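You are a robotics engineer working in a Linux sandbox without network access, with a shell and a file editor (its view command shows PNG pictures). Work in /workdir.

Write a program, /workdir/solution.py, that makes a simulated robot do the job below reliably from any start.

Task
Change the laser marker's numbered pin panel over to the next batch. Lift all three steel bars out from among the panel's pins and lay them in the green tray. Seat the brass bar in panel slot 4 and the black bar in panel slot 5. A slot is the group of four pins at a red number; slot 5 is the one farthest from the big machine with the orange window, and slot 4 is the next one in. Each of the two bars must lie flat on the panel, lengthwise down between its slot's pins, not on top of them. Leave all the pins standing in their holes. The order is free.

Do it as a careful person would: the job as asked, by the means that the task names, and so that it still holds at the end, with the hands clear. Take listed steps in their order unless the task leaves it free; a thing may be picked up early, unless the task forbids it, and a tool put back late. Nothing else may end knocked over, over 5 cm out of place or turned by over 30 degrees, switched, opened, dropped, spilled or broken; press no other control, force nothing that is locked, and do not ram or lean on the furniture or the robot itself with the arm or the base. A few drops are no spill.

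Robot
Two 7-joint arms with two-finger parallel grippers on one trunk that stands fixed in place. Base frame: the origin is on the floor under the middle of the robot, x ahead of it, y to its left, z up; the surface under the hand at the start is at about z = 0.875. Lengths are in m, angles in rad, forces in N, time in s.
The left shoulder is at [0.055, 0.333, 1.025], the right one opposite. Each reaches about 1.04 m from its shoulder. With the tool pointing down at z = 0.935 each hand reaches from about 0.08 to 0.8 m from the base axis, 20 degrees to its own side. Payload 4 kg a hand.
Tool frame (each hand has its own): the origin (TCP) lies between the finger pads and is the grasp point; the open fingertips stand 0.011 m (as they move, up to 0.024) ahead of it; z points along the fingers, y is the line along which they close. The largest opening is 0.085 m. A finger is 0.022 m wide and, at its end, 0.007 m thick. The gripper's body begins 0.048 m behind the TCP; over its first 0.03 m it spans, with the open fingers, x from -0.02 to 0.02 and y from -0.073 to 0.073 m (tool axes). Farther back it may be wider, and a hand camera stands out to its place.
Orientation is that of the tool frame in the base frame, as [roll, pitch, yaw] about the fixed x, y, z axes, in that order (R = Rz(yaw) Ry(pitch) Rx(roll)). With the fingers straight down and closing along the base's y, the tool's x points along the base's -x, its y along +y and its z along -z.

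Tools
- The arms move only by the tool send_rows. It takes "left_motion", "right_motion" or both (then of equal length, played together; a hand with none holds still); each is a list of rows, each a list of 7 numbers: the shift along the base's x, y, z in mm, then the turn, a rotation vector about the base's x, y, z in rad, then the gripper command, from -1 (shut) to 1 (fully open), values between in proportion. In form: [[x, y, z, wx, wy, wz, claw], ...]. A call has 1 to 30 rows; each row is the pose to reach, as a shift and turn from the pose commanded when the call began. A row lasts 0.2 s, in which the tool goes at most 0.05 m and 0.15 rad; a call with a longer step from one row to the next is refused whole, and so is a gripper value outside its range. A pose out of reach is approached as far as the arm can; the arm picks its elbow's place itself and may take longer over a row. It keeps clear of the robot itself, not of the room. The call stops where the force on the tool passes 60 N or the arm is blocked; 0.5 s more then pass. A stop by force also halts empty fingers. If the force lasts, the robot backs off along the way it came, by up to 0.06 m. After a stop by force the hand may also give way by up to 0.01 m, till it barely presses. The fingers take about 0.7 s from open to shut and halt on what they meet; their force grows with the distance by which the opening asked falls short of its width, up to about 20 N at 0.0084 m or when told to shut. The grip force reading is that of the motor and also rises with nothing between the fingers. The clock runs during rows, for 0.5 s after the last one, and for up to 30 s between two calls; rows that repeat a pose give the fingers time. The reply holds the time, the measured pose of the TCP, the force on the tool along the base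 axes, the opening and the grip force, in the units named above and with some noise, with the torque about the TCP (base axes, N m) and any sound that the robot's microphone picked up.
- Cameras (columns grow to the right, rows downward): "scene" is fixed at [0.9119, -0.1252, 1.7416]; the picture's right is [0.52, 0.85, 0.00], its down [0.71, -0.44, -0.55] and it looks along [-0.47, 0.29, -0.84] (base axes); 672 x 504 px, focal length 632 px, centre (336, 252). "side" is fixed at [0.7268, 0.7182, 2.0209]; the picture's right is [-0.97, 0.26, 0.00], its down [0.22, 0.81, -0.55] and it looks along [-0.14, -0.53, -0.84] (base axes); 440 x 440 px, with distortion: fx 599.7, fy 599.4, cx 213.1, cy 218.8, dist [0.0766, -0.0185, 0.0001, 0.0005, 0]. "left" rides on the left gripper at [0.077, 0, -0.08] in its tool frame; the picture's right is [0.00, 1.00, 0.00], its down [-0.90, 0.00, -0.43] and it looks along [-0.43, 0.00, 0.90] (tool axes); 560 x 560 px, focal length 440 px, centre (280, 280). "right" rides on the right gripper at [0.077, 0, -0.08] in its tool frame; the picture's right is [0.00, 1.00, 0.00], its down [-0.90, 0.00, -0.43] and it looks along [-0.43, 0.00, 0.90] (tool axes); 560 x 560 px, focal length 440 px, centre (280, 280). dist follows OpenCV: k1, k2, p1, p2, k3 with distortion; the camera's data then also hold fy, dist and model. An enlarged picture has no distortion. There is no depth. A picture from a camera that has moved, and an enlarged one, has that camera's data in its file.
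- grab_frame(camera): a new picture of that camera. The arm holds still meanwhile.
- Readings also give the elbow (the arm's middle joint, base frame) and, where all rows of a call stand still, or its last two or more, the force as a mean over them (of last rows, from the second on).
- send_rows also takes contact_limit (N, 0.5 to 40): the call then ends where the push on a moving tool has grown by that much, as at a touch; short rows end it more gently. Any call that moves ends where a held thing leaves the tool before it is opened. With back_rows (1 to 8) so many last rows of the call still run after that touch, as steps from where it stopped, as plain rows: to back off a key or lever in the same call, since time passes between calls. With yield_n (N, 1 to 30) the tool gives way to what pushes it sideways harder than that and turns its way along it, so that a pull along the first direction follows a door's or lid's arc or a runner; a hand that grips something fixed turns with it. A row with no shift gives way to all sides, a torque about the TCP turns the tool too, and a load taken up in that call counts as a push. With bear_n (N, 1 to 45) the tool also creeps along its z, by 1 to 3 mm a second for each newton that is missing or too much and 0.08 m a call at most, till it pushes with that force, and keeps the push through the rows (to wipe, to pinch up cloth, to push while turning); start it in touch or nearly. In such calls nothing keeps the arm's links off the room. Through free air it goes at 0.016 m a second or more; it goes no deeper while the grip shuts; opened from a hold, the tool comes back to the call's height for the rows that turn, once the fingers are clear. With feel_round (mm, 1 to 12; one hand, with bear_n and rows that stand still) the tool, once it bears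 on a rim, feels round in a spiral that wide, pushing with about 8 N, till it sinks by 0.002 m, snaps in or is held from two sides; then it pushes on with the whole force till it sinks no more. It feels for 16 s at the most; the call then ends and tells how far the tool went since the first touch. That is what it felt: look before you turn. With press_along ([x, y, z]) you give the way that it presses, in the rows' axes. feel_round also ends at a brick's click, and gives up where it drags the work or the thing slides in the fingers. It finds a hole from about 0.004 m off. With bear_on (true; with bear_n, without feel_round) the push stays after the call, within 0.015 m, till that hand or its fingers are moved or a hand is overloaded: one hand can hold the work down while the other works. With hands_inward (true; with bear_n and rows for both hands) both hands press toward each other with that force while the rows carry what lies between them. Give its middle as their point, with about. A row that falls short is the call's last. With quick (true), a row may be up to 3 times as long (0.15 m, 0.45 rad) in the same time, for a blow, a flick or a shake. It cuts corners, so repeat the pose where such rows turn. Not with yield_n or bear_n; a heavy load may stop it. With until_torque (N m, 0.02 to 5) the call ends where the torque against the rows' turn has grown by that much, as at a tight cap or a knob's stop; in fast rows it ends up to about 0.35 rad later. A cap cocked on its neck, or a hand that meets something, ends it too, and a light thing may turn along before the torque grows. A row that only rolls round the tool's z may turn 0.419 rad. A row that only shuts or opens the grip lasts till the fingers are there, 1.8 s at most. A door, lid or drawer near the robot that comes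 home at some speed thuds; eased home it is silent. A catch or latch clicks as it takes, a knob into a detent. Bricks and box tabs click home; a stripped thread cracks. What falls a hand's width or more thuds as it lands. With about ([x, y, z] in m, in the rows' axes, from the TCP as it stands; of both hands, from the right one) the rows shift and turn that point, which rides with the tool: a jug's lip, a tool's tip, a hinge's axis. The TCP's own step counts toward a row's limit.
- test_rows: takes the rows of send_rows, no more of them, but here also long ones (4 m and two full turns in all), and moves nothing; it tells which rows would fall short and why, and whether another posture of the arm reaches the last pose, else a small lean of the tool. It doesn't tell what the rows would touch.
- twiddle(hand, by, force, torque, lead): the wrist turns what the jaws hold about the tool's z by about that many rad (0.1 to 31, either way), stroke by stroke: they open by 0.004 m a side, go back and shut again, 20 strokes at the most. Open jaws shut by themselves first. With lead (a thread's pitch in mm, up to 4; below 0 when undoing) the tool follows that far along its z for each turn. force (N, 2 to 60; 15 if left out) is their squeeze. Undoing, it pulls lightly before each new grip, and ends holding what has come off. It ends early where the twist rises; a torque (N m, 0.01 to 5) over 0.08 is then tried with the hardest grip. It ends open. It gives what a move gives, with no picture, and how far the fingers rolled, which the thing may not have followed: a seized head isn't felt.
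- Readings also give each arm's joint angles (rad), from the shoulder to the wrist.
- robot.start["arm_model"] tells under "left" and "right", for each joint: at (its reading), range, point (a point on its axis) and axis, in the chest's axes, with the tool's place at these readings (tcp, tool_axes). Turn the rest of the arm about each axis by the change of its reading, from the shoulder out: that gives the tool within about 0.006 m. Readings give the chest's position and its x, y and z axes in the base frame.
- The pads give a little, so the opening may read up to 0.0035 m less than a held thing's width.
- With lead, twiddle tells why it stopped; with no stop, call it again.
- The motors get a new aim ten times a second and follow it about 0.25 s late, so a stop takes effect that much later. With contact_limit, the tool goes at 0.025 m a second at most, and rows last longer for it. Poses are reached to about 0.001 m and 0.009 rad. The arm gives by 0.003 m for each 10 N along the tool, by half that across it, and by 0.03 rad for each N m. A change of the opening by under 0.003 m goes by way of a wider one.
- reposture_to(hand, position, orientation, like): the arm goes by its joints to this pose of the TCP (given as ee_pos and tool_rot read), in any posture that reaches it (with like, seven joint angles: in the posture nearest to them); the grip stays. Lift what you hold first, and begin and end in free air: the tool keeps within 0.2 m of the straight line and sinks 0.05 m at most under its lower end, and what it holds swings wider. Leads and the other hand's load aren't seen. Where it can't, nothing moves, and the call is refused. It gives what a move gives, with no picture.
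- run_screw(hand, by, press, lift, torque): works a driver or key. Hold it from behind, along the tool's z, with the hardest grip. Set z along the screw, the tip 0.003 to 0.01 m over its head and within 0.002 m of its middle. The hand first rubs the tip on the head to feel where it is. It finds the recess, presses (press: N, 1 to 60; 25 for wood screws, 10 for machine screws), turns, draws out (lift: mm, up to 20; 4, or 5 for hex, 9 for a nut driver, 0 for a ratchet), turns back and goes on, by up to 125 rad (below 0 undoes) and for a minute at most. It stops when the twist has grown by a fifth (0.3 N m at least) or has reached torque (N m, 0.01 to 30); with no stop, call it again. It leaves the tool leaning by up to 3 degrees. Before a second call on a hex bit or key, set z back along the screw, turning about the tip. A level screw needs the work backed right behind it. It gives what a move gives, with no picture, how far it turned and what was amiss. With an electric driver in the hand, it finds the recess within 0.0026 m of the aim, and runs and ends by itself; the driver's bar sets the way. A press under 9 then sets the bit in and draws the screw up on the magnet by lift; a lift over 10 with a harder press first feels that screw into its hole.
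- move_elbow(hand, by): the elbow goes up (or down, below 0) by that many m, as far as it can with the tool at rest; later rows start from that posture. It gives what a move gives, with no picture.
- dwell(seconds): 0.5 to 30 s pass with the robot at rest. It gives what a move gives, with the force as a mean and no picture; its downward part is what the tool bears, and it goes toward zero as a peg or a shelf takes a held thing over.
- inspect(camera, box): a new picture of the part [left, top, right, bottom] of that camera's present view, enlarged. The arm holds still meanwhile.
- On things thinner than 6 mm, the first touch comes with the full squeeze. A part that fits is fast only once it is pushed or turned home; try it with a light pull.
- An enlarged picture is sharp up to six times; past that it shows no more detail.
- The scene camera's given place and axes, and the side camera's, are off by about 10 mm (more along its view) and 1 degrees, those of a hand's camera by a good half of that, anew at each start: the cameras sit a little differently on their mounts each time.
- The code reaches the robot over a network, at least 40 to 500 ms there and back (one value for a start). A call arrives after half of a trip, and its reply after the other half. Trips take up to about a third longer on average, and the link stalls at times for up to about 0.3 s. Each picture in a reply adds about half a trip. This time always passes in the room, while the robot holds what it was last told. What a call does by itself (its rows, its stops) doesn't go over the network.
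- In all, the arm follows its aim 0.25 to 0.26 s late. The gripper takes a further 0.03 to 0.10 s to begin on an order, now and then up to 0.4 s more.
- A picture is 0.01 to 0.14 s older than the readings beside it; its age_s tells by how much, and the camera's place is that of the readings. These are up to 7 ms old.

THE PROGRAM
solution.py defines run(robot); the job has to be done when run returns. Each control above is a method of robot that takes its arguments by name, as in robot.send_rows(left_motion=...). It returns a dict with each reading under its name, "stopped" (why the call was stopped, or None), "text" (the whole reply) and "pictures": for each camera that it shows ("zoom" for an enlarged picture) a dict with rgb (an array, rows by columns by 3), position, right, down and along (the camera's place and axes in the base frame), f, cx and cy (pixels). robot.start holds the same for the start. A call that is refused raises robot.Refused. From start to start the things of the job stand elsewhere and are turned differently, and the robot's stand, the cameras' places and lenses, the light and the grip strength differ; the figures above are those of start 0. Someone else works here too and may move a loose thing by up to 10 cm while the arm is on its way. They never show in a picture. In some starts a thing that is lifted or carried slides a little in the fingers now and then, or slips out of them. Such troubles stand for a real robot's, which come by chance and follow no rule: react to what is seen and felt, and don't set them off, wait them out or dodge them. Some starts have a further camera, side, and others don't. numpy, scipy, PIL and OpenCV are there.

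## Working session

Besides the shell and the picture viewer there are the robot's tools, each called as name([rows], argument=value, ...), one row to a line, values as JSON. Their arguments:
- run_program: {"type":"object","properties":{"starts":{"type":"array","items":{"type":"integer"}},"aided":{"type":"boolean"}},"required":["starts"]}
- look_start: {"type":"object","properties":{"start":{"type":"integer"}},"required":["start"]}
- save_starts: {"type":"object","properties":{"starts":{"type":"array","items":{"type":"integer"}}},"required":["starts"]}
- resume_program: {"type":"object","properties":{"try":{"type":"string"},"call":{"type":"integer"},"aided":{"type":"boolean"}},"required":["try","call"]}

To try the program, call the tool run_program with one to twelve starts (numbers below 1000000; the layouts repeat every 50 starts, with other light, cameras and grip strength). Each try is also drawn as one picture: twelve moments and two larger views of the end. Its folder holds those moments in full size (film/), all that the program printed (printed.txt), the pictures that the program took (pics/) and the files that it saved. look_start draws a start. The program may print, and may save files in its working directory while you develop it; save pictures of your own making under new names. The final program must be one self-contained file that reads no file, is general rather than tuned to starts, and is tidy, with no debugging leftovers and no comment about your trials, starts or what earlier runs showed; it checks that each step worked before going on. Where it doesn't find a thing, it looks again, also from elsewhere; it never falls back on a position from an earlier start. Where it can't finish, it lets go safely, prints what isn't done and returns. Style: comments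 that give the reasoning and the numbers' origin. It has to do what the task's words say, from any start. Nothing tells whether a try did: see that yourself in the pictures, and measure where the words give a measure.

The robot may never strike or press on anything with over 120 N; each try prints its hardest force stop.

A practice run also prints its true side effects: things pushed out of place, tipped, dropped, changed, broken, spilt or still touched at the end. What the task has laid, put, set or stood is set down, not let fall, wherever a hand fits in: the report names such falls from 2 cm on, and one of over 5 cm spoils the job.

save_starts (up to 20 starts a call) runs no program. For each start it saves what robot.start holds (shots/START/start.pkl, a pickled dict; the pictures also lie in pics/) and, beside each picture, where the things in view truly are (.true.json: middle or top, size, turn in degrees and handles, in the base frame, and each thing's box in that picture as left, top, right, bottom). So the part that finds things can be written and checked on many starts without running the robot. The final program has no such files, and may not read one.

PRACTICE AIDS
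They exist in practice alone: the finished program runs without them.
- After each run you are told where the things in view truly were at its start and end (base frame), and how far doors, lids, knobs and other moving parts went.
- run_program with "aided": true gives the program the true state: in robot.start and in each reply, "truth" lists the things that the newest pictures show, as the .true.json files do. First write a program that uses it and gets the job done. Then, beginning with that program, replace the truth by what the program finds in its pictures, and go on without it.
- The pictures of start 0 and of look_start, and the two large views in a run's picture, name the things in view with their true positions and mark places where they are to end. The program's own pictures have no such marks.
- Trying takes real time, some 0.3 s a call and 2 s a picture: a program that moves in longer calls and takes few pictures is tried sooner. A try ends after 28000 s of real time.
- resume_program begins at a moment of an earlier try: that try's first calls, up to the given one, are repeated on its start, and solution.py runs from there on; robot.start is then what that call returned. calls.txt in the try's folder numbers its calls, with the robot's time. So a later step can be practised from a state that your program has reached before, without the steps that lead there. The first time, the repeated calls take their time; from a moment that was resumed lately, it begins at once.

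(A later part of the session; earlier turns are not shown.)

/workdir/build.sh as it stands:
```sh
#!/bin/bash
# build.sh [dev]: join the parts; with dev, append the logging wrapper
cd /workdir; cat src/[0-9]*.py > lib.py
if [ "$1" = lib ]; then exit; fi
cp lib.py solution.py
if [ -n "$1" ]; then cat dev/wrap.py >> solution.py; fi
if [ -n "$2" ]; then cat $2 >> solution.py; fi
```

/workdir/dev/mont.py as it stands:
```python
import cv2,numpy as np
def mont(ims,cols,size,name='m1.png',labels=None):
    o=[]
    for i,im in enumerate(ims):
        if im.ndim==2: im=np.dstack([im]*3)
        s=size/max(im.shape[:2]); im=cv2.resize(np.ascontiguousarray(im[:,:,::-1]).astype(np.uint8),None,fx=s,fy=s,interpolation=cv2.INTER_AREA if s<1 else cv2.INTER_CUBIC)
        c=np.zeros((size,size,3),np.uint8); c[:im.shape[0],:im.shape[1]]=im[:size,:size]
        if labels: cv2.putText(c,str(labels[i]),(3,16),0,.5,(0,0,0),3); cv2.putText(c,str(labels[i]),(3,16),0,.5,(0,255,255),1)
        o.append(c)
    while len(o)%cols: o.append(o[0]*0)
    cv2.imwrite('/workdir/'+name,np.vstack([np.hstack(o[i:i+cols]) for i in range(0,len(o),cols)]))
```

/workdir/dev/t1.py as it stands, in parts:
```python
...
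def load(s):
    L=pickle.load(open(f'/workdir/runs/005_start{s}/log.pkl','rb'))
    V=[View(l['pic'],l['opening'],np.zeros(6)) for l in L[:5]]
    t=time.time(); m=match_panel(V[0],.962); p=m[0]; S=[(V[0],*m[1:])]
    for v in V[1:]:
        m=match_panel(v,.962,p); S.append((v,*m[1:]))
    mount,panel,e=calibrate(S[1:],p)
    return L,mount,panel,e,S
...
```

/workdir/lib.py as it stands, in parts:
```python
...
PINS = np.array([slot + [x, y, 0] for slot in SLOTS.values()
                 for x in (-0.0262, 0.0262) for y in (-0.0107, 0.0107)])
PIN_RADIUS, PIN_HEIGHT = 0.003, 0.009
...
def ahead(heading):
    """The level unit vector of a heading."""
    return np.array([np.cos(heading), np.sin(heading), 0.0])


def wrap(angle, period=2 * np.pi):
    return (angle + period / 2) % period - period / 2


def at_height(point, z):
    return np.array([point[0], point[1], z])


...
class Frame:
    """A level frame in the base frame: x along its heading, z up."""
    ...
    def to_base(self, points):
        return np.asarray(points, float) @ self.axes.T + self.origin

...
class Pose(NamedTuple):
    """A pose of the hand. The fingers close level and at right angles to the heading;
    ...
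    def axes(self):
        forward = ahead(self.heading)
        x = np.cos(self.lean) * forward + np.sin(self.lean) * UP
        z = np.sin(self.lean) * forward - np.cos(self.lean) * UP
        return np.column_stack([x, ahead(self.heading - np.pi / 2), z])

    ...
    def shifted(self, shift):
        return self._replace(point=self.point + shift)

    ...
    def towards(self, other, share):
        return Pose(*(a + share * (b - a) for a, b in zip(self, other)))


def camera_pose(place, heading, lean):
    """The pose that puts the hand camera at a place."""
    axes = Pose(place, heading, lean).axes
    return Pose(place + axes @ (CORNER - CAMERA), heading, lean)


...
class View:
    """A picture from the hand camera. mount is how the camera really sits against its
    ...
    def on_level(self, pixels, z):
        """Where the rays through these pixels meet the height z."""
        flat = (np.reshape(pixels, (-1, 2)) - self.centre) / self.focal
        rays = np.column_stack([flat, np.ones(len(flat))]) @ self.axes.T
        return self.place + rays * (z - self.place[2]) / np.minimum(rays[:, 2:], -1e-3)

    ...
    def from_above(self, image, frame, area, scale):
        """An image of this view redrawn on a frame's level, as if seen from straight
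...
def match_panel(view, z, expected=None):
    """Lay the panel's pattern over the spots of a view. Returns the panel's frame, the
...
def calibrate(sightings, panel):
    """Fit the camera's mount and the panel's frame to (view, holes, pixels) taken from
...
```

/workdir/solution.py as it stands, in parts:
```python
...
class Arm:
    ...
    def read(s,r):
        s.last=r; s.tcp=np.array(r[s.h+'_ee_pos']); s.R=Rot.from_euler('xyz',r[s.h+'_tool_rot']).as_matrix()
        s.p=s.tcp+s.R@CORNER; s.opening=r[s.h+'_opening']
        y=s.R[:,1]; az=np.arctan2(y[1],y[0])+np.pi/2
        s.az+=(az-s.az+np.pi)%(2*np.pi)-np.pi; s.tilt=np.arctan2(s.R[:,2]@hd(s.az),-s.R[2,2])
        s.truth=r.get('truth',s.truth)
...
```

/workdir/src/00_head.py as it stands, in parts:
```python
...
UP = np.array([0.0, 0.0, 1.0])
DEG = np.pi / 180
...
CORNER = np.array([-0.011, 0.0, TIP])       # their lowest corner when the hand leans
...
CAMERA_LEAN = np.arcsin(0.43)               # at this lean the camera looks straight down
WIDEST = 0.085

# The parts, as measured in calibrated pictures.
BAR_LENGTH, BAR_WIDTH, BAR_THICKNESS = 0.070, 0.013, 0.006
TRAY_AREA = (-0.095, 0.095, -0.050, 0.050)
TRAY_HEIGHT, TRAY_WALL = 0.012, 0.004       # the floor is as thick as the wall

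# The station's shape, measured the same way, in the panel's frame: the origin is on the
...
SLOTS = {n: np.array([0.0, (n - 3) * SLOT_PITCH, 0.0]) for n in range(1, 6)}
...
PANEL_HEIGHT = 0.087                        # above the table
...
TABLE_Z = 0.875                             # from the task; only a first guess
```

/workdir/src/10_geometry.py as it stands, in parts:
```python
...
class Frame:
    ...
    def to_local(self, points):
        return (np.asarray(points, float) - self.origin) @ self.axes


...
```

View /workdir/m1.png

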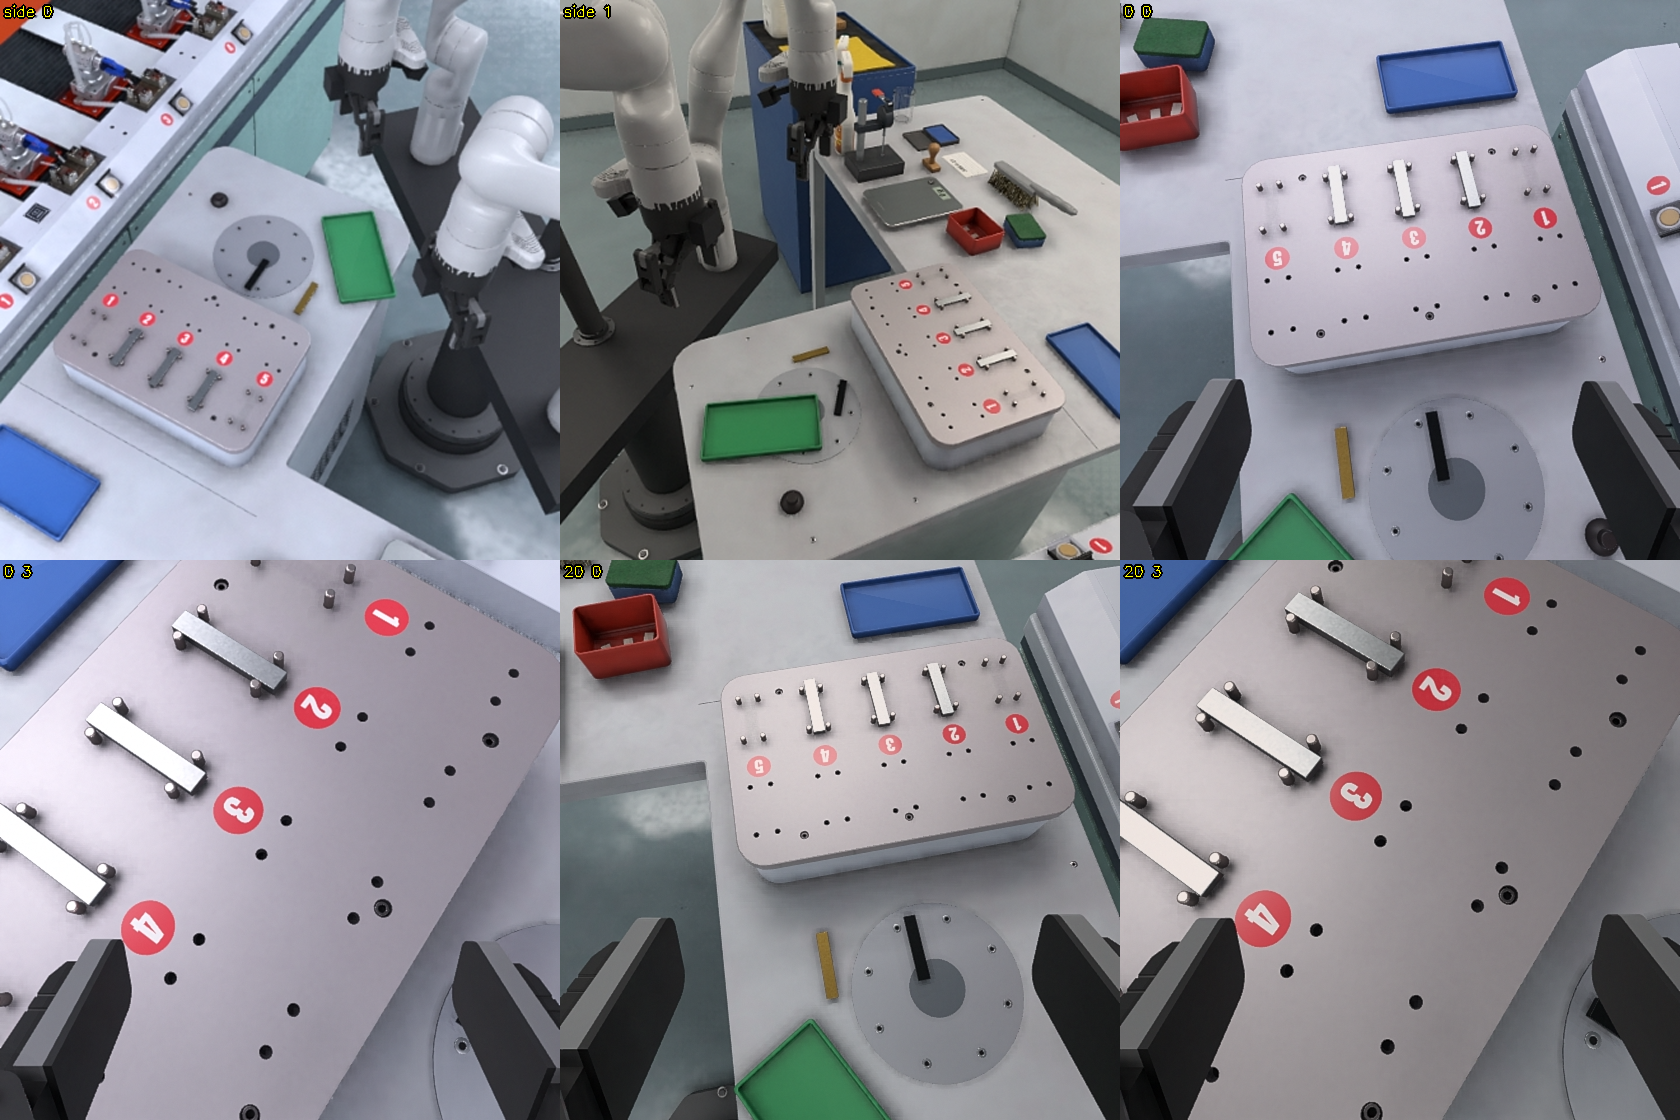

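```bash
cd /workdir && cat > dev/t3.py <<'E'
import sys,pickle; sys.path[:0]=['/workdir','/workdir/dev']
from t1 import *
L,mount,panel,e,S=load(0)
d=pickle.load(open('shots/0/start.pkl','rb')); sp=d['pictures']['side']
def ray(p,px):
    a=np.column_stack([p[k] for k in ('right','down','along')]); return np.array(p['position']),a@np.array([(px[0]-p['cx'])/p['f'],(px[1]-p['cy'])/p['f'],1])
def tri(r1,r2):
    t=np.linalg.lstsq(np.column_stack([r1[1],-r2[1]]),r2[0]-r1[0],rcond=None)[0]; a=r1[0]+t[0]*r1[1]; b=r2[0]+t[1]*r2[1]; return panel.to_local(a).round(3),np.linalg.norm(a-b).round(3)
k=440/560
print('panel 1',tri(ray(L[0]['pic'],(1545-1120,218)),ray(sp,(111*k,300*k))))
print('label 1',tri(ray(L[0]['pic'],(1658-1120,186)),ray(sp,(6*k,301*k))))
print('button 1',tri(ray(L[0]['pic'],(1668-1120,217)),ray(sp,(30*k,277*k))))
# lines parallel to x seen from the side: y for assumed z
for name,px in (('lower edge',(120,205)),('top crease',(100,160)),('back',(80,128)),('fixture top',(78,35))):
    o,r=ray(sp,np.array(px)*k)
    print(name,[panel.to_local(o+r*(z-o[2])/r[2]).round(3).tolist() for z in (.9,.95,1.0,1.1)])
for name,px in (('lower edge',(1620-1120,200)),('top crease',(1660-1120,130))):
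    o,r=ray(L[0]['pic'],px)
    print(name,[panel.to_local(o+r*(z-o[2])/r[2]).round(3).tolist() for z in (.85,.9,.95,1.0,1.1)])
E
python3 dev/t3.py
```

```text
panel 1 (array([-0.057, -0.152, -0.013]), np.float64(0.006))
label 1 (array([ 0.004, -0.357, -0.099]), np.float64(0.007))
button 1 (array([-0.05 , -0.34 , -0.083]), np.float64(0.008))
lower edge [[-0.255, -0.295, -0.06], [-0.226, -0.264, -0.01], [-0.198, -0.233, 0.04], [-0.141, -0.17, 0.14]]
top crease [[-0.327, -0.396, -0.06], [-0.295, -0.36, -0.01], [-0.263, -0.324, 0.04], [-0.2, -0.253, 0.14]]
back [[-0.376, -0.483, -0.06], [-0.342, -0.443, -0.01], [-0.308, -0.404, 0.04], [-0.24, -0.325, 0.14]]
fixture top [[-0.6, -0.663, -0.06], [-0.556, -0.616, -0.01], [-0.512, -0.568, 0.04], [-0.425, -0.473, 0.14]]
lower edge [[-0.003, -0.306, -0.11], [-0.026, -0.273, -0.06], [-0.05, -0.24, -0.01], [-0.073, -0.207, 0.04], [-0.121, -0.141, 0.14]]
top crease [[0.099, -0.403, -0.11], [0.066, -0.361, -0.06], [0.033, -0.319, -0.01], [-0.0, -0.276, 0.04], [-0.066, -0.192, 0.14]]
```

```bash
cd /workdir && cat > src/50_arm.py <<'E'


# ---------------------------------------------------------------- moving

class Setback(Exception):
    """A step did not work. The job goes on from a fresh look at the station."""


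def wrist_of(pose):
    return pose.tcp - WRIST * pose.axes[:, 2]


def stretch(pose):
    """How far the right arm's wrist is from its shoulder."""
    return float(np.linalg.norm(wrist_of(pose) - SHOULDER))


def within_reach(pose):
    """The pose, shifted level by as little as puts it in easy reach."""
    arm = wrist_of(pose) - SHOULDER
    level = np.hypot(arm[0], arm[1])
    length = np.clip(stretch(pose), STRETCH[0] + 0.04, STRETCH[1] - 0.015)
    wanted = np.sqrt(max(length ** 2 - arm[2] ** 2, 0.04))
    return pose.shifted(at_height(arm, 0) * (wanted / level - 1))


class Arm:
    """One arm, with its latest readings."""

    def __init__(self, robot, side):
        self.robot, self.side = robot, side
        self.claw = 1.0
        self.pose = Pose(None, np.pi, 0.0)      # only to count the heading on from
        self._read(robot.start)

    def _read(self, reply):
        self.tcp = np.array(reply[f"{self.side}_ee_pos"])
        self.axes = Rotation.from_euler("xyz", reply[f"{self.side}_tool_rot"]).as_matrix()
        self.opening = reply[f"{self.side}_opening"]
        self.grip_force = reply[f"{self.side}_gripper_force"]
        heading = np.arctan2(self.axes[1, 1], self.axes[0, 1]) + np.pi / 2
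        heading = self.pose.heading + wrap(heading - self.pose.heading)
        lean = np.arctan2(self.axes[:, 2] @ ahead(heading), -self.axes[2, 2])
        self.pose = Pose(self.tcp + self.axes @ CORNER, heading, lean)

    def _path(self, poses, step, turn):
        """Poses along straight lines through the given ones, at most step and turn apart."""
        path = [self.pose]
        for goal in poses:
            start = path[-1]
            angle = np.hypot(goal.heading - start.heading, goal.lean - start.lean)
            way = np.linalg.norm(goal.point - start.point) + angle * np.linalg.norm(CORNER)
            count = int(max(way / step, angle / turn)) + 1
            path += [start.towards(goal, (k + 1) / count) for k in range(count)]
        return path[1:]

    def _rows(self, path):
        rows = [np.r_[(pose.tcp - self.tcp) * 1000,
                      Rotation.from_matrix(pose.axes @ self.axes.T).as_rotvec(), self.claw]
                for pose in path]
        return {f"{self.side}_motion": np.array(rows).tolist()}

    def _send(self, path, **options):
        """Run a path in calls of 20 rows, which turn by under half a turn each. Returns
        why it was stopped, if it was."""
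        for k in range(0, len(path), 20):
            reply = self.robot.send_rows(**self._rows(path[k:k + 20]), **options)
            self._read(reply)
            if reply["stopped"] or any("out of reach" in key for key in reply):
                return reply["stopped"] or "out of reach"
        return None

    def can_reach(self, *poses):
        reply = self.robot.test_rows(**self._rows(self._path(poses, 0.4, 0.6)[:30]))
        return not any("fall short" in key for key in reply)

    def move(self, *poses, step=0.03):
        """Go through the poses and come to rest at the last."""
        stopped = self._send(self._path(poses, step, 0.12) + [poses[-1]] * 2)
        missed = np.linalg.norm(self.pose.point - poses[-1].point)
        if stopped or missed > 0.008:
            raise Setback(stopped or "the hand did not get there")

    def set_opening(self, opening):
        self.claw = 2 * opening / WIDEST - 1
        self._send([self.pose] * 2)
E
python3 - <<'E'
import re
s=open('/workdir/src/00_head.py').read()
s=s.replace('''WIDEST = 0.085
''','''WIDEST = 0.085

# The right arm, from the robot's arm model.
SHOULDER = np.array([0.06, -0.33, 1.025])
WRIST = 0.3095                              # from the wrist joint to the TCP
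STRETCH = (0.33, 0.728)                     # shoulder to wrist; the links add up to 0.735
''')
open('/workdir/src/00_head.py','w').write(s)
E
cat > dev/wrap.py <<'E'


# ---- development wrapper (not part of the final program)
import pickle as _pickle
_run = run


class _Spy:
    def __init__(s, robot):
        s._r = robot; s.log = []; s.last = robot.start; s.truth = robot.start.get('truth'); s.lines = []; s.n = 0
        s.start = robot.start; s.Refused = robot.Refused

    def __getattr__(s, name):
        f = getattr(s._r, name)

        def call(**k):
            r = f(**k); s.n += 1
            if 'right_ee_pos' in r: s.last = r
            s.truth = r.get('truth', s.truth)
            for p in r.get('pictures', {}).values():
                s.log.append(dict(pic=p, truth=s.truth, opening=s.last['right_opening'], n=s.n, time=s.last['time'],
                                  tcp=s.last['right_ee_pos'], rot=s.last['right_tool_rot']))
            l = s.last
            if name in ('grab_frame', 'inspect'):
                s.lines.append(f"{s.n} pic {len(s.log) - 1}")
            elif name == 'test_rows':
                s.lines.append(f"{s.n} test " + r['text'][:400].replace('\n', ' '))
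            else:
                R = Rotation.from_euler('xyz', l['right_tool_rot']).as_matrix(); p = l['right_ee_pos'] + R @ CORNER
                h = np.arctan2(R[1, 1], R[0, 1]) + np.pi / 2
                s.lines.append(f"{s.n} {l['time']:.1f} {name[:4]}{len(k.get('right_motion', []))} {np.round(p, 4).tolist()} h{wrap(h) / DEG:.1f} l{np.arccos(-R[2, 2]) / DEG:.1f} op{l['right_opening']} g{l['right_gripper_force']} F{l['right_wrist_force']} j{np.round(l['right_joint angles'], 1).tolist()} "
                               + (l['stopped'] or '')[:110] + ' '.join(q + str(v)[:150] for q, v in l.items() if 'reach' in q or 'hear' in q))
            return r
        return call


def note(*a):
    SPY.lines.append('# ' + ' '.join(str(x) for x in a))


def run(robot):
    global SPY
    SPY = _Spy(robot)
    try:
        _run(SPY)
    finally:
        open('trace.txt', 'w').write('\n'.join(SPY.lines) + '\n')
        _pickle.dump(SPY.log, open('log.pkl', 'wb'))
E
cat > dev/probe2.py <<'E'


def run(robot):
    left = Arm(robot, "left")
    shoulder = SHOULDER * [1, -1, 1]
    swing = 55 * DEG - np.arctan2(*(left.pose.point - shoulder)[1::-1])
    left.move(Pose(at_height(shoulder + 0.32 * ahead(55 * DEG), 1.22), left.pose.heading + swing, 0))
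    arm = Arm(robot, "right")
    mount = np.zeros(6)
    def look(place, heading, lean):
        pose = within_reach(camera_pose(place, heading, lean))
        try: arm.move(pose, step=0.04)
        except Setback as e: print('setback', e, pose)
        return View(robot.grab_frame(camera="right")["pictures"]["right"], arm.opening, mount)
    for place, h in (([0.52, 0.0, 1.38], 35), ([0.52, 0.08, 1.38], 60), ([0.55, -0.1, 1.38], 10)):
        v = look(np.array(place), h * DEG, 45 * DEG)
        m = match_panel(v, TABLE_Z + PANEL_HEIGHT)
        if m: break
        print('no panel')
    panel = m[0]; S = []
    for place, h, lean in (((-0.17, -0.07, 0.21), 35, 50), ((-0.19, 0.09, 0.21), -45, 50), ((-0.09, 0, 0.16), 0, 15), ((-0.19, 0, 0.30), 0, 42)):
        v = look(panel.to_base(place), panel.heading + h * DEG, lean * DEG)
        m = match_panel(v, panel.origin[2], panel)
        if m: S.append((v, *m[1:]))
    mount, panel, err = calibrate(S, panel)
    print([len(s[1]) for s in S], np.round(mount * 1000, 1), np.round(panel.origin, 4), round(panel.heading / DEG, 2), round(err, 2))
    for place, h, lean in (((-0.02, -0.075, 0.21), 0, 42), ((-0.02, 0.075, 0.21), 0, 42), ((-0.29, 0, 0.29), 0, 25.5), ((-0.44, 0, 0.29), 0, 25.5)):
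        look(panel.to_base(place), panel.heading + h * DEG, lean * DEG)
    arm.set_opening(0.028)
    goal = Pose(panel.to_base(SLOTS[5] + [0, 0, 0.02]), panel.heading, 46 * DEG)
    arm.move(goal.shifted(UP * 0.05), goal)
    e = lambda: np.round((arm.pose.point - goal.point) @ panel.axes * 1000, 1).tolist()
    out = [e()]
    def raw(rows):
        arm._read(robot.send_rows(right_motion=[[0, 0, z, 0, 0, 0, arm.claw] for z in rows])); out.append(e())
    arm._read(robot.dwell(seconds=1.0)); out.append(e())
    for _ in range(4): raw([0, 0])
    raw([-2, -4, -6]); raw([0, 0]); raw([2, 4, 6]); raw([0, 0]); raw([0, 0])
    print(out)
    robot.grab_frame(camera="right")
E
./build.sh lib; cat lib.py dev/probe2.py dev/wrap.py > solution.py; python3 -c "import solution"
```

```text
(no output)
```

run_program(starts=[1,4,10,14,19,22,26,29], aided=true)

```text
start 1: the program ran to its end; ended at 50 s after 34 calls; force stops 0; side effects: none; picture: runs/007_start1/film.png
truly, at the start (base frame, m): steel bar middle [0.69, 0.215, 0.965], turned 135.0 degrees; done tray top [0.468, -0.12, 0.881], turned -150.0 degrees; brass bar middle [0.474, 0.049, 0.878], turned 135.0 degrees; panel slot 4 top [0.687, 0.212, 0.962], turned 135.0 degrees; black aluminium bar middle [0.563, -0.014, 0.88], turned 15.0 degrees; panel slot 5 top [0.636, 0.262, 0.962], turned 135.0 degrees; steel bar middle [0.737, 0.161, 0.965], turned 135.0 degrees; steel bar middle [0.788, 0.111, 0.965], turned 135.0 degrees; marked-parts tray middle [0.468, -0.12, 0.883], turned -150.0 degrees; locating pin middle [0.61, 0.251, 0.963], turned 135.0 degrees; locating pin middle [0.625, 0.236, 0.963], turned 135.0 degrees; locating pin middle [0.647, 0.288, 0.963], turned 135.0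 degrees; locating pin middle [0.661, 0.201, 0.963], turned 135.0 degrees; locating pin middle [0.662, 0.273, 0.963], turned 135.0 degrees; locating pin middle [0.676, 0.186, 0.963], turned 135.0 degrees; locating pin middle [0.698, 0.238, 0.963], turned 135.0 degrees
truly, at the end (base frame, m): steel bar middle [0.69, 0.215, 0.965], turned 135.0 degrees; done tray top [0.468, -0.12, 0.881], turned -150.0 degrees; brass bar middle [0.474, 0.049, 0.878], turned 135.0 degrees; panel slot 4 top [0.687, 0.212, 0.962], turned 135.0 degrees; black aluminium bar middle [0.563, -0.014, 0.88], turned 15.0 degrees; panel slot 5 top [0.636, 0.262, 0.962], turned 135.0 degrees; steel bar middle [0.737, 0.161, 0.965], turned 135.0 degrees; steel bar middle [0.788, 0.111, 0.965], turned 135.0 degrees; locating pin middle [0.61, 0.251, 0.963], turned 135.0 degrees; locating pin middle [0.625, 0.236, 0.963], turned 135.0 degrees; locating pin middle [0.647, 0.288, 0.963], turned 135.0 degrees; locating pin middle [0.662, 0.273, 0.963], turned 135.0 degrees; locating pin middle [0.661, 0.201, 0.963], turned 135.0 degrees; locating pin middle [0.698, 0.238, 0.963], turned 135.0 degrees; locating pin middle [0.676, 0.186, 0.963], turned 135.0 degrees; locating pin middle [0.713, 0.223, 0.963], turned 135.0 degrees
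truly, parts that move: gauge lever turns from 0 (shut) to 30 (open) degrees: -0 at the start, -0 to -0 on the way, -0 at the end; gauge plunger slides from 0 (shut) to 14 (open) mm: -0 at the start, -0 to -0 on the way, -0 at the end; station two button flap turns from 0 (shut) to 115 (open) degrees: -0 at the start, -0 to -0 on the way, -0 at the end
[15, 17, 12, 20] [-5.9 -0.5 -0.2  2.5  1.   2.6] [0.7378 0.1629 0.9621] 44.94 0.06
[[0.7, -0.5, -0.7], [0.6, -0.3, -0.7], [0.6, -0.3, -0.7], [0.6, -0.3, -0.7], [0.6, -0.3, -0.7], [0.6, -0.3, -0.7], [-0.6, -0.7, -6.4], [-0.6, -0.6, -6.3], [-0.9, -0.8, -0.2], [-0.9, -0.8, -0.6], [-0.9, -0.8, -0.6]]

start 4: the program ran to its end; ended at 50 s after 34 calls; force stops 0; side effects: none; picture: runs/007_start4/film.png
truly, at the start (base frame, m): steel bar middle [0.69, 0.215, 0.965], turned 135.0 degrees; done tray top [0.621, -0.162, 0.88], turned -55.0 degrees; brass bar middle [0.474, 0.049, 0.878], turned 135.0 degrees; panel slot 4 top [0.687, 0.212, 0.962], turned 135.0 degrees; black aluminium bar middle [0.552, -0.007, 0.88], turned -34.0 degrees; panel slot 5 top [0.636, 0.262, 0.962], turned 135.0 degrees; steel bar middle [0.737, 0.161, 0.965], turned 135.0 degrees; steel bar middle [0.788, 0.111, 0.965], turned 135.0 degrees; locating pin middle [0.61, 0.251, 0.963], turned 135.0 degrees; locating pin middle [0.625, 0.236, 0.963], turned 135.0 degrees; locating pin middle [0.647, 0.288, 0.963], turned 135.0 degrees; locating pin middle [0.662, 0.273, 0.963], turned 135.0 degrees; locating pin middle [0.661, 0.201, 0.963], turned 135.0 degrees; locating pin middle [0.676, 0.186, 0.963], turned 135.0 degrees; locating pin middle [0.698, 0.238, 0.963], turned 135.0 degrees; marked-parts tray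 middle [0.621, -0.162, 0.882], turned -55.0 degrees
truly, at the end (base frame, m): steel bar middle [0.69, 0.215, 0.965], turned 135.0 degrees; done tray top [0.621, -0.162, 0.88], turned -55.0 degrees; brass bar middle [0.474, 0.049, 0.878], turned 135.0 degrees; panel slot 4 top [0.687, 0.212, 0.962], turned 135.0 degrees; black aluminium bar middle [0.552, -0.007, 0.88], turned -34.0 degrees; panel slot 5 top [0.636, 0.262, 0.962], turned 135.0 degrees; steel bar middle [0.737, 0.161, 0.965], turned 135.0 degrees; steel bar middle [0.788, 0.111, 0.965], turned 135.0 degrees; locating pin middle [0.625, 0.236, 0.963], turned 135.0 degrees; locating pin middle [0.61, 0.251, 0.963], turned 135.0 degrees; locating pin middle [0.662, 0.273, 0.963], turned 135.0 degrees; locating pin middle [0.647, 0.288, 0.963], turned 135.0 degrees; locating pin middle [0.661, 0.201, 0.963], turned 135.0 degrees; locating pin middle [0.698, 0.238, 0.963], turned 135.0 degrees; locating pin middle [0.676, 0.186, 0.963], turned 135.0 degrees; locating pin middle [0.713, 0.223, 0.963], turned 135.0 degrees
truly, parts that move: station three button flap turns from 0 (shut) to 115 (open) degrees: -0 at the start, -0 to -0 on the way, -0 at the end; station three start button slides from 0 (shut) to 4 (open) mm: -0 at the start, -0 to -0 on the way, -0 at the end; station two button flap turns from 0 (shut) to 115 (open) degrees: -0 at the start, -0 to -0 on the way, -0 at the end
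[15, 16, 12, 20] [ -0.6  -0.6 -11.3  -0.3   2.7  -0.4] [0.739  0.1622 0.962 ] 45.2 0.06
setback the hand did not get there Pose(point=array([ 0.51049182, -0.06801785,  1.119657  ]), heading=0.788961820741875, lean=0.44505895925855404)
[[-0.1, -0.3, -1.3], [-0.1, -0.5, -1.2], [-0.2, -0.5, -1.2], [-0.1, -0.5, -1.2], [-0.2, -0.5, -1.2], [-0.2, -0.5, -1.2], [-1.5, -0.3, -5.9], [-1.5, -0.3, -5.6], [-1.0, -1.3, -0.7], [-1.0, -1.2, -0.9], [-0.9, -1.2, -0.9]]

start 10: the program ran to its end; ended at 55 s after 34 calls; force stops 0; side effects: none; picture: runs/007_start10/film.png
truly, at the start (base frame, m): steel bar middle [0.69, 0.215, 0.965], turned 135.0 degrees; done tray top [0.628, -0.124, 0.88], turned -42.0 degrees; brass bar middle [0.474, 0.049, 0.878], turned 135.0 degrees; panel slot 4 top [0.687, 0.212, 0.962], turned 135.0 degrees; black aluminium bar middle [0.544, -0.021, 0.88], turned 135.0 degrees; panel slot 5 top [0.636, 0.262, 0.962], turned 135.0 degrees; steel bar middle [0.737, 0.161, 0.965], turned 135.0 degrees; steel bar middle [0.788, 0.111, 0.965], turned 135.0 degrees; locating pin middle [0.61, 0.251, 0.963], turned 135.0 degrees; locating pin middle [0.625, 0.236, 0.963], turned 135.0 degrees; locating pin middle [0.647, 0.288, 0.963], turned 135.0 degrees; locating pin middle [0.662, 0.273, 0.963], turned 135.0 degrees; locating pin middle [0.661, 0.201, 0.963], turned 135.0 degrees; locating pin middle [0.676, 0.186, 0.963], turned 135.0 degrees; locating pin middle [0.698, 0.238, 0.963], turned 135.0 degrees; locating pin middle [0.713, 0.223, 0.963], turned 135.0 degrees
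truly, at the end (base frame, m): steel bar middle [0.69, 0.215, 0.965], turned 135.0 degrees; done tray top [0.628, -0.124, 0.88], turned -42.0 degrees; brass bar middle [0.474, 0.049, 0.878], turned 135.0 degrees; panel slot 4 top [0.687, 0.212, 0.962], turned 135.0 degrees; black aluminium bar middle [0.544, -0.021, 0.88], turned 135.0 degrees; panel slot 5 top [0.636, 0.262, 0.962], turned 135.0 degrees; steel bar middle [0.737, 0.161, 0.965], turned 135.0 degrees; steel bar middle [0.788, 0.111, 0.965], turned 135.0 degrees; locating pin middle [0.61, 0.251, 0.963], turned 135.0 degrees; locating pin middle [0.625, 0.236, 0.963], turned 135.0 degrees; locating pin middle [0.647, 0.288, 0.963], turned 135.0 degrees; locating pin middle [0.662, 0.273, 0.963], turned 135.0 degrees; locating pin middle [0.661, 0.201, 0.963], turned 135.0 degrees; locating pin middle [0.698, 0.238, 0.963], turned 135.0 degrees; locating pin middle [0.676, 0.186, 0.963], turned 135.0 degrees; locating pin middle [0.713, 0.223, 0.963], turned 135.0 degrees
truly, parts that move: gauge lever turns from 0 (shut) to 30 (open) degrees: -0 at the start, -0 to -0 on the way, -0 at the end; degreaser spray trigger turns from 0 (shut) to 20 (open) degrees: -0 at the start, -0 to -0 on the way, -0 at the end; gauge plunger slides from 0 (shut) to 14 (open) mm: -0 at the start, -0 to -0 on the way, -0 at the end; station three button flap turns from 0 (shut) to 115 (open) degrees: -0 at the start, -0 to -0 on the way, -0 at the end; station three start button slides from 0 (shut) to 4 (open) mm: -0 at the start, -0 to -0 on the way, -0 at the end
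[16, 17, 12, 20] [-0.6 -2.3  3.2 -9.6 -4.6  1.8] [0.7389 0.163  0.9617] 45.45 0.13
[[0.3, -0.6, -0.1], [0.6, 0.1, 0.6], [0.6, 0.1, 0.6], [0.6, 0.1, 0.6], [0.6, 0.1, 0.6], [0.6, 0.1, 0.6], [0.5, 0.9, -5.5], [0.4, 1.0, -5.6], [-0.7, 1.7, 0.4], [-0.6, 1.5, 0.2], [-0.6, 1.5, 0.2]]

start 14: the program ran to its end; ended at 54 s after 34 calls; force stops 0; side effects: none; picture: runs/007_start14/film.png
truly, at the start (base frame, m): steel bar middle [0.725, 0.179, 0.965], turned 135.0 degrees; done tray top [0.65, -0.185, 0.88], turned -33.0 degrees; brass bar middle [0.509, 0.014, 0.878], turned 135.0 degrees; panel slot 4 top [0.722, 0.176, 0.962], turned 135.0 degrees; black aluminium bar middle [0.58, -0.057, 0.88], turned 135.0 degrees; panel slot 5 top [0.672, 0.227, 0.962], turned 135.0 degrees; steel bar middle [0.773, 0.126, 0.965], turned 135.0 degrees; steel bar middle [0.823, 0.075, 0.965], turned 135.0 degrees; locating pin middle [0.646, 0.216, 0.963], turned 135.0 degrees; locating pin middle [0.661, 0.201, 0.963], turned 135.0 degrees; locating pin middle [0.683, 0.253, 0.963], turned 135.0 degrees; locating pin middle [0.696, 0.165, 0.963], turned 135.0 degrees; locating pin middle [0.698, 0.238, 0.963], turned 135.0 degrees; locating pin middle [0.711, 0.15, 0.963], turned 135.0 degrees; locating pin middle [0.733, 0.202, 0.963], turned 135.0 degrees; locating pin middle [0.748, 0.187, 0.963], turned 135.0 degrees
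truly, at the end (base frame, m): steel bar middle [0.725, 0.179, 0.965], turned 135.0 degrees; done tray top [0.65, -0.185, 0.88], turned -33.0 degrees; brass bar middle [0.509, 0.014, 0.878], turned 135.0 degrees; panel slot 4 top [0.722, 0.176, 0.962], turned 135.0 degrees; black aluminium bar middle [0.58, -0.057, 0.88], turned 135.0 degrees; panel slot 5 top [0.672, 0.227, 0.962], turned 135.0 degrees; steel bar middle [0.773, 0.126, 0.965], turned 135.0 degrees; steel bar middle [0.823, 0.075, 0.965], turned 135.0 degrees; locating pin middle [0.646, 0.216, 0.963], turned 135.0 degrees; locating pin middle [0.661, 0.201, 0.963], turned 135.0 degrees; locating pin middle [0.683, 0.253, 0.963], turned 135.0 degrees; locating pin middle [0.698, 0.238, 0.963], turned 135.0 degrees; locating pin middle [0.696, 0.165, 0.963], turned 135.0 degrees; locating pin middle [0.733, 0.202, 0.963], turned 135.0 degrees; locating pin middle [0.711, 0.15, 0.963], turned 135.0 degrees; locating pin middle [0.748, 0.187, 0.963], turned 135.0 degrees
truly, parts that move: degreaser spray trigger turns from 0 (shut) to 20 (open) degrees: -0 at the start, -0 to -0 on the way, -0 at the end; station two button flap turns from 0 (shut) to 115 (open) degrees: -0 at the start, -0 to -0 on the way, -0 at the end
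[15, 16, 12, 20] [ 6.6 -1.   0.2 -4.6  7.2 -3.6] [0.7727 0.1255 0.9621] 45.04 0.11
[[-0.5, -0.3, 0.3], [-0.5, -0.2, 0.4], [-0.5, -0.2, 0.4], [-0.5, -0.2, 0.4], [-0.5, -0.2, 0.4], [-0.5, -0.2, 0.4], [-1.8, 0.7, -6.8], [-1.7, 0.6, -6.5], [-1.6, 0.4, 0.2], [-1.9, 0.4, -0.7], [-1.8, 0.5, -0.5]]

start 19: the program ran to its end; ended at 60 s after 34 calls; force stops 0; side effects: none; picture: runs/007_start19/film.png
truly, at the start (base frame, m): steel bar middle [0.69, 0.215, 0.965], turned 135.0 degrees; done tray top [0.633, -0.109, 0.88], turned -138.0 degrees; brass bar middle [0.474, 0.049, 0.878], turned 135.0 degrees; panel slot 4 top [0.687, 0.212, 0.962], turned 135.0 degrees; black aluminium bar middle [0.521, -0.036, 0.88], turned -178.0 degrees; panel slot 5 top [0.636, 0.262, 0.962], turned 135.0 degrees; steel bar middle [0.737, 0.161, 0.965], turned 135.0 degrees; steel bar middle [0.788, 0.111, 0.965], turned 135.0 degrees; locating pin middle [0.61, 0.251, 0.963], turned 135.0 degrees; locating pin middle [0.625, 0.236, 0.963], turned 135.0 degrees; locating pin middle [0.647, 0.288, 0.963], turned 135.0 degrees; locating pin middle [0.662, 0.273, 0.963], turned 135.0 degrees; locating pin middle [0.661, 0.201, 0.963], turned 135.0 degrees; locating pin middle [0.676, 0.186, 0.963], turned 135.0 degrees; locating pin middle [0.698, 0.238, 0.963], turned 135.0 degrees; locating pin middle [0.713, 0.223, 0.963], turned 135.0 degrees
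truly, at the end (base frame, m): steel bar middle [0.69, 0.215, 0.965], turned 135.0 degrees; done tray top [0.633, -0.109, 0.88], turned -138.0 degrees; brass bar middle [0.474, 0.049, 0.878], turned 135.0 degrees; panel slot 4 top [0.687, 0.212, 0.962], turned 135.0 degrees; black aluminium bar middle [0.521, -0.036, 0.88], turned -178.0 degrees; panel slot 5 top [0.636, 0.262, 0.962], turned 135.0 degrees; steel bar middle [0.737, 0.161, 0.965], turned 135.0 degrees; steel bar middle [0.788, 0.111, 0.965], turned 135.0 degrees; locating pin middle [0.61, 0.251, 0.963], turned 135.0 degrees; locating pin middle [0.625, 0.236, 0.963], turned 135.0 degrees; locating pin middle [0.647, 0.288, 0.963], turned 135.0 degrees; locating pin middle [0.662, 0.273, 0.963], turned 135.0 degrees; locating pin middle [0.661, 0.201, 0.963], turned 135.0 degrees; locating pin middle [0.698, 0.238, 0.963], turned 135.0 degrees; locating pin middle [0.676, 0.186, 0.963], turned 135.0 degrees; locating pin middle [0.713, 0.223, 0.963], turned 135.0 degrees
truly, parts that move: gauge lever turns from 0 (shut) to 30 (open) degrees: -0 at the start, -0 to -0 on the way, -0 at the end; gauge plunger slides from 0 (shut) to 14 (open) mm: -0 at the start, -0 to -0 on the way, -0 at the end; glass cleaner spray trigger turns from 0 (shut) to 20 (open) degrees: -0 at the start, -0 to -0 on the way, -0 at the end; station three button flap turns from 0 (shut) to 115 (open) degrees: -0 at the start, -0 to -0 on the way, -0 at the end; station three start button slides from 0 (shut) to 4 (open) mm: -0 at the start, -0 to -0 on the way, -0 at the end
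[14, 16, 11, 20] [ -0.4   1.1  11.4   5.   -2.9 -10.1] [0.7372 0.1612 0.9618] 45.07 0.09
[[-0.1, 0.5, 0.5], [-0.1, 0.5, 0.4], [-0.1, 0.5, 0.4], [-0.1, 0.5, 0.5], [-0.1, 0.5, 0.5], [-0.1, 0.5, 0.5], [-0.4, 0.7, -5.9], [-0.4, 0.8, -5.6], [-0.2, 0.7, 0.4], [-0.3, 0.9, -0.1], [-0.4, 0.8, 0.0]]

start 22: the program ran to its end; ended at 56 s after 34 calls; force stops 0; side effects: none; picture: runs/007_start22/film.png
truly, at the start (base frame, m): steel bar middle [0.69, 0.215, 0.965], turned 135.0 degrees; done tray top [0.387, -0.061, 0.88], turned -137.0 degrees; brass bar middle [0.474, 0.049, 0.878], turned 135.0 degrees; panel slot 4 top [0.687, 0.212, 0.962], turned 135.0 degrees; black aluminium bar middle [0.544, -0.021, 0.88], turned 135.0 degrees; panel slot 5 top [0.636, 0.262, 0.962], turned 135.0 degrees; steel bar middle [0.737, 0.161, 0.965], turned 135.0 degrees; steel bar middle [0.788, 0.111, 0.965], turned 135.0 degrees; marked-parts tray middle [0.387, -0.061, 0.882], turned -137.0 degrees; locating pin middle [0.61, 0.251, 0.963], turned 135.0 degrees; locating pin middle [0.625, 0.236, 0.963], turned 135.0 degrees; locating pin middle [0.661, 0.201, 0.963], turned 135.0 degrees; locating pin middle [0.647, 0.288, 0.963], turned 135.0 degrees; locating pin middle [0.676, 0.186, 0.963], turned 135.0 degrees; locating pin middle [0.662, 0.273, 0.963], turned 135.0 degrees; locating pin middle [0.711, 0.15, 0.963], turned 135.0 degrees
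truly, at the end (base frame, m): steel bar middle [0.69, 0.215, 0.965], turned 135.0 degrees; done tray top [0.387, -0.061, 0.88], turned -137.0 degrees; brass bar middle [0.474, 0.049, 0.878], turned 135.0 degrees; panel slot 4 top [0.687, 0.212, 0.962], turned 135.0 degrees; black aluminium bar middle [0.544, -0.021, 0.88], turned 135.0 degrees; panel slot 5 top [0.636, 0.262, 0.962], turned 135.0 degrees; steel bar middle [0.737, 0.161, 0.965], turned 135.0 degrees; steel bar middle [0.788, 0.111, 0.965], turned 135.0 degrees; locating pin middle [0.61, 0.251, 0.963], turned 135.0 degrees; locating pin middle [0.625, 0.236, 0.963], turned 135.0 degrees; locating pin middle [0.647, 0.288, 0.963], turned 135.0 degrees; locating pin middle [0.662, 0.273, 0.963], turned 135.0 degrees; locating pin middle [0.661, 0.201, 0.963], turned 135.0 degrees; locating pin middle [0.698, 0.238, 0.963], turned 135.0 degrees; locating pin middle [0.676, 0.186, 0.963], turned 135.0 degrees; locating pin middle [0.713, 0.223, 0.963], turned 135.0 degrees
truly, parts that move: gauge lever turns from 0 (shut) to 30 (open) degrees: -0 at the start, -0 to -0 on the way, -0 at the end; gauge plunger slides from 0 (shut) to 14 (open) mm: -0 at the start, -0 to -0 on the way, -0 at the end; glass cleaner spray trigger turns from 0 (shut) to 20 (open) degrees: -0 at the start, -0 to -0 on the way, -0 at the end
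[16, 17, 12, 20] [-1.1 -0.2  1.4 -3.7 -2.5 -2.1] [0.7389 0.1629 0.9622] 44.7 0.1
[[-0.7, 0.4, -0.8], [-0.6, 0.4, -0.8], [-0.6, 0.4, -0.8], [-0.6, 0.4, -0.8], [-0.6, 0.4, -0.8], [-0.6, 0.4, -0.8], [-0.9, 2.0, -7.6], [-0.9, 1.7, -7.5], [-0.4, 3.2, -1.4], [-0.4, 3.2, -2.0], [-0.4, 3.2, -1.8]]

start 26: the program ran to its end; ended at 49 s after 34 calls; force stops 0; side effects: none; picture: runs/007_start26/film.png
truly, at the start (base frame, m): steel bar middle [0.69, 0.285, 0.965], turned 135.0 degrees; done tray top [0.398, -0.056, 0.88], turned -69.0 degrees; brass bar middle [0.474, 0.12, 0.878], turned 135.0 degrees; panel slot 4 top [0.687, 0.282, 0.962], turned 135.0 degrees; black aluminium bar middle [0.556, 0.035, 0.88], turned -158.0 degrees; panel slot 5 top [0.636, 0.333, 0.962], turned 135.0 degrees; steel bar middle [0.737, 0.232, 0.965], turned 135.0 degrees; steel bar middle [0.788, 0.181, 0.965], turned 135.0 degrees; marked-parts tray middle [0.398, -0.056, 0.882], turned -69.0 degrees; locating pin middle [0.61, 0.322, 0.963], turned 135.0 degrees; locating pin middle [0.625, 0.307, 0.963], turned 135.0 degrees
truly, at the end (base frame, m): steel bar middle [0.69, 0.285, 0.965], turned 135.0 degrees; done tray top [0.398, -0.056, 0.88], turned -69.0 degrees; brass bar middle [0.474, 0.12, 0.878], turned 135.0 degrees; panel slot 4 top [0.687, 0.282, 0.962], turned 135.0 degrees; black aluminium bar middle [0.556, 0.035, 0.88], turned -158.0 degrees; panel slot 5 top [0.636, 0.333, 0.962], turned 135.0 degrees; steel bar middle [0.737, 0.232, 0.965], turned 135.0 degrees; steel bar middle [0.788, 0.181, 0.965], turned 135.0 degrees; locating pin middle [0.625, 0.307, 0.963], turned 135.0 degrees; locating pin middle [0.61, 0.322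, 0.963], turned 135.0 degrees; locating pin middle [0.662, 0.344, 0.963], turned 135.0 degrees; locating pin middle [0.647, 0.359, 0.963], turned 135.0 degrees; locating pin middle [0.661, 0.272, 0.963], turned 135.0 degrees; locating pin middle [0.698, 0.308, 0.963], turned 135.0 degrees; locating pin middle [0.676, 0.256, 0.963], turned 135.0 degrees; locating pin middle [0.713, 0.293, 0.963], turned 135.0 degrees
truly, parts that move: gauge lever turns from 0 (shut) to 30 (open) degrees: -0 at the start, -0 to -0 on the way, -0 at the end; gauge plunger slides from 0 (shut) to 14 (open) mm: -0 at the start, -0 to -0 on the way, -0 at the end; station three button flap turns from 0 (shut) to 115 (open) degrees: -0 at the start, -0 to -0 on the way, -0 at the end; station three start button slides from 0 (shut) to 4 (open) mm: -0 at the start, -0 to -0 on the way, -0 at the end; station two button flap turns from 0 (shut) to 115 (open) degrees: -0 at the start, -0 to -0 on the way, -0 at the end
[15, 16, 12, 20] [  1.9   2.4   1.3   3.9   3.9 -11.5] [0.7378 0.2326 0.9628] 44.99 0.06
[[-1.1, -1.4, 0.1], [-1.1, -1.3, -0.3], [-1.0, -1.4, -0.2], [-1.1, -1.4, -0.3], [-1.1, -1.3, -0.3], [-1.1, -1.4, -0.2], [-1.9, -2.3, -5.9], [-1.9, -2.2, -6.0], [-2.1, -2.4, -1.2], [-2.1, -2.2, -1.6], [-2.1, -2.2, -1.5]]

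start 29: the program ran to its end; ended at 63 s after 34 calls; force stops 0; side effects: none; picture: runs/007_start29/film.png
truly, at the start (base frame, m): steel bar middle [0.69, 0.215, 0.965], turned 135.0 degrees; done tray top [0.375, 0.045, 0.879], turned 38.0 degrees; brass bar middle [0.475, 0.049, 0.878], turned 133.0 degrees; panel slot 4 top [0.687, 0.212, 0.962], turned 135.0 degrees; black aluminium bar middle [0.525, -0.035, 0.88], turned -60.0 degrees; panel slot 5 top [0.636, 0.262, 0.962], turned 135.0 degrees; steel bar middle [0.737, 0.161, 0.965], turned 135.0 degrees; steel bar middle [0.788, 0.111, 0.965], turned 135.0 degrees; marked-parts tray middle [0.375, 0.045, 0.881], turned 38.0 degrees; locating pin middle [0.61, 0.251, 0.963], turned 135.0 degrees; locating pin middle [0.625, 0.236, 0.963], turned 135.0 degrees; locating pin middle [0.647, 0.288, 0.963], turned 135.0 degrees; locating pin middle [0.662, 0.273, 0.963], turned 135.0 degrees; locating pin middle [0.661, 0.201, 0.963], turned 135.0 degrees; locating pin middle [0.676, 0.186, 0.963], turned 135.0 degrees; locating pin middle [0.698, 0.238, 0.963], turned 135.0 degrees
truly, at the end (base frame, m): steel bar middle [0.69, 0.215, 0.965], turned 135.0 degrees; done tray top [0.375, 0.045, 0.879], turned 38.0 degrees; brass bar middle [0.475, 0.049, 0.878], turned 133.0 degrees; panel slot 4 top [0.687, 0.212, 0.962], turned 135.0 degrees; black aluminium bar middle [0.525, -0.035, 0.88], turned -60.0 degrees; panel slot 5 top [0.636, 0.262, 0.962], turned 135.0 degrees; steel bar middle [0.737, 0.161, 0.965], turned 135.0 degrees; steel bar middle [0.788, 0.111, 0.965], turned 135.0 degrees; locating pin middle [0.625, 0.236, 0.963], turned 135.0 degrees; locating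 pin middle [0.61, 0.251, 0.963], turned 135.0 degrees; locating pin middle [0.662, 0.273, 0.963], turned 135.0 degrees; locating pin middle [0.647, 0.288, 0.963], turned 135.0 degrees; locating pin middle [0.661, 0.201, 0.963], turned 135.0 degrees; locating pin middle [0.698, 0.238, 0.963], turned 135.0 degrees; locating pin middle [0.676, 0.186, 0.963], turned 135.0 degrees; locating pin middle [0.713, 0.223, 0.963], turned 135.0 degrees
truly, parts that move: station three button flap turns from 0 (shut) to 115 (open) degrees: -0 at the start, -0 to -0 on the way, -0 at the end; station three start button slides from 0 (shut) to 4 (open) mm: -0 at the start, -0 to -0 on the way, -0 at the end; station two button flap turns from 0 (shut) to 115 (open) degrees: -0 at the start, -0 to -0 on the way, -0 at the end
[16, 16, 12, 20] [ 0.4  0.4 -2.6 -2.5 -0.5  0.7] [0.7385 0.1604 0.9622] 44.83 0.07
[[-0.3, -0.7, -1.2], [-0.3, -0.6, -1.0], [-0.3, -0.6, -1.0], [-0.3, -0.6, -1.0], [-0.3, -0.6, -1.0], [-0.3, -0.6, -1.0], [0.2, -0.1, -8.6], [0.1, -0.4, -8.3], [0.1, -0.5, -1.8], [0.2, -0.5, -2.1], [0.1, -0.5, -2.0]]
```

```bash
cd /workdir && cat > dev/t4.py <<'E'
import sys,pickle,time; sys.path[:0]=['/workdir','/workdir/dev']
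from lib import *
from mont import mont
STARTS=(1,4,10,14,19,22,26,29)
def load(s,run='007'):
    L=pickle.load(open(f'/workdir/runs/{run}_start{s}/log.pkl','rb'))
    V=[View(l['pic'],l['opening'],np.zeros(6)) for l in L[:5]]
    m=match_panel(V[0],.962); p=m[0]; S=[]
    for v in V[1:]:
        m=match_panel(v,.962,p); S.append((v,*m[1:]))
    mount,panel,e=calibrate(S,p)
    return L,mount,panel,e,S
if __name__=='__main__':
  ims=[]
  for s in STARTS:
    L,mount,panel,e,S=load(s)
    tp=Frame(panel.origin+UP*PIN_HEIGHT,panel.heading)
    v=View(L[-1]['pic'],L[-1]['opening'],mount); y=SLOTS[5][1]; area=(-.035,.035,y-.0175,y+.0175); scale=.00008
    im=v.from_above(v.rgb,tp,area,scale).copy()
    for p in PINS: cv2.circle(im,(int(round((p[0]-area[0])/scale*16)),int(round((p[1]-area[2])/scale*16))),int(.003/scale*16),(255,0,255),1,cv2.LINE_AA,4)
    ims.append(im)
    out=[]
    for i in (1,2,3,4,5,6):
        v=View(L[i]['pic'],L[i]['opening'],mount); m=match_panel(v,panel.origin[2],panel)
        if m: out.append(np.round((panel.to_local(v.on_level(m[2],panel.origin[2]))-m[1]).mean(0)[:2]*1000,2).tolist())
    print(s,out)
  cv2.imwrite('m1.png',np.vstack([np.hstack(ims[i:i+2]) for i in range(0,8,2)])[:,:,::-1])
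E
python3 dev/t4.py; cut -c1-200 runs/007_start4/trace.txt | sed -n 14,22p
```

```text
1 [[0.0, -0.01], [-0.0, 0.01], [0.01, -0.02], [0.03, -0.0]]
4 [[-0.03, 0.02], [-0.01, 0.01], [0.02, -0.02], [0.0, -0.04]]
10 [[-0.08, 0.11], [0.07, 0.1], [-0.01, -0.08], [0.04, -0.12]]
14 [[0.02, 0.06], [0.06, -0.03], [0.01, -0.07], [-0.08, 0.04]]
19 [[-0.04, -0.07], [-0.07, 0.03], [-0.01, 0.08], [0.04, 0.02]]
22 [[0.03, -0.1], [-0.06, -0.01], [-0.0, 0.06], [0.04, 0.07]]
26 [[-0.02, 0.01], [0.02, 0.0], [-0.01, 0.0], [-0.06, -0.02]]
29 [[0.02, -0.04], [0.01, -0.06], [0.01, 0.04], [-0.05, 0.07]]
14 pic 5
15 27.6 send6 [0.6721, 0.2065, 1.0391] h45.0 l42.3 op0.085 g0.0 F[-0.4, 0.2, 1.2] j[0.9, 0.8, 0.5, 1.0, -0.6, 0.8, 0.4] 
16 pic 6
17 30.6 send11 [0.509, -0.0753, 1.1166] h45.2 l25.4 op0.085 g0.0 F[0.2, 0.6, 0.4] j[0.9, 0.2, 0.6, 1.5, -0.3, 1.1, 0.5] 
18 pic 7
19 32.5 send6 [0.407, -0.1704, 1.1205] h45.2 l25.4 op0.085 g0.0 F[-1.1, 0.5, 0.0] j[0.9, -0.2, 0.6, 1.8, -0.1, 1.1, 0.5] 
20 pic 8
21 34.1 send2 [0.4077, -0.171, 1.1209] h45.2 l25.4 op0.0278 g0.0 F[-0.4, 0.0, -0.3] j[0.9, -0.2, 0.5, 1.8, -0.1, 1.1, 0.5] 
22 38.7 send20 [0.6369, 0.2652, 0.9817] h45.1 l46.1 op0.0278 g0.1 F[-0.4, -0.4, 0.0] j[1.0, 0.8, 0.4, 1.1, -0.5, 0.5, 0.3] [ WARN:0@10.116] global loadsave.cpp:1063 imwrite_ Unsupported depth image for selected encoder is fallbacked to CV_8U.
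```

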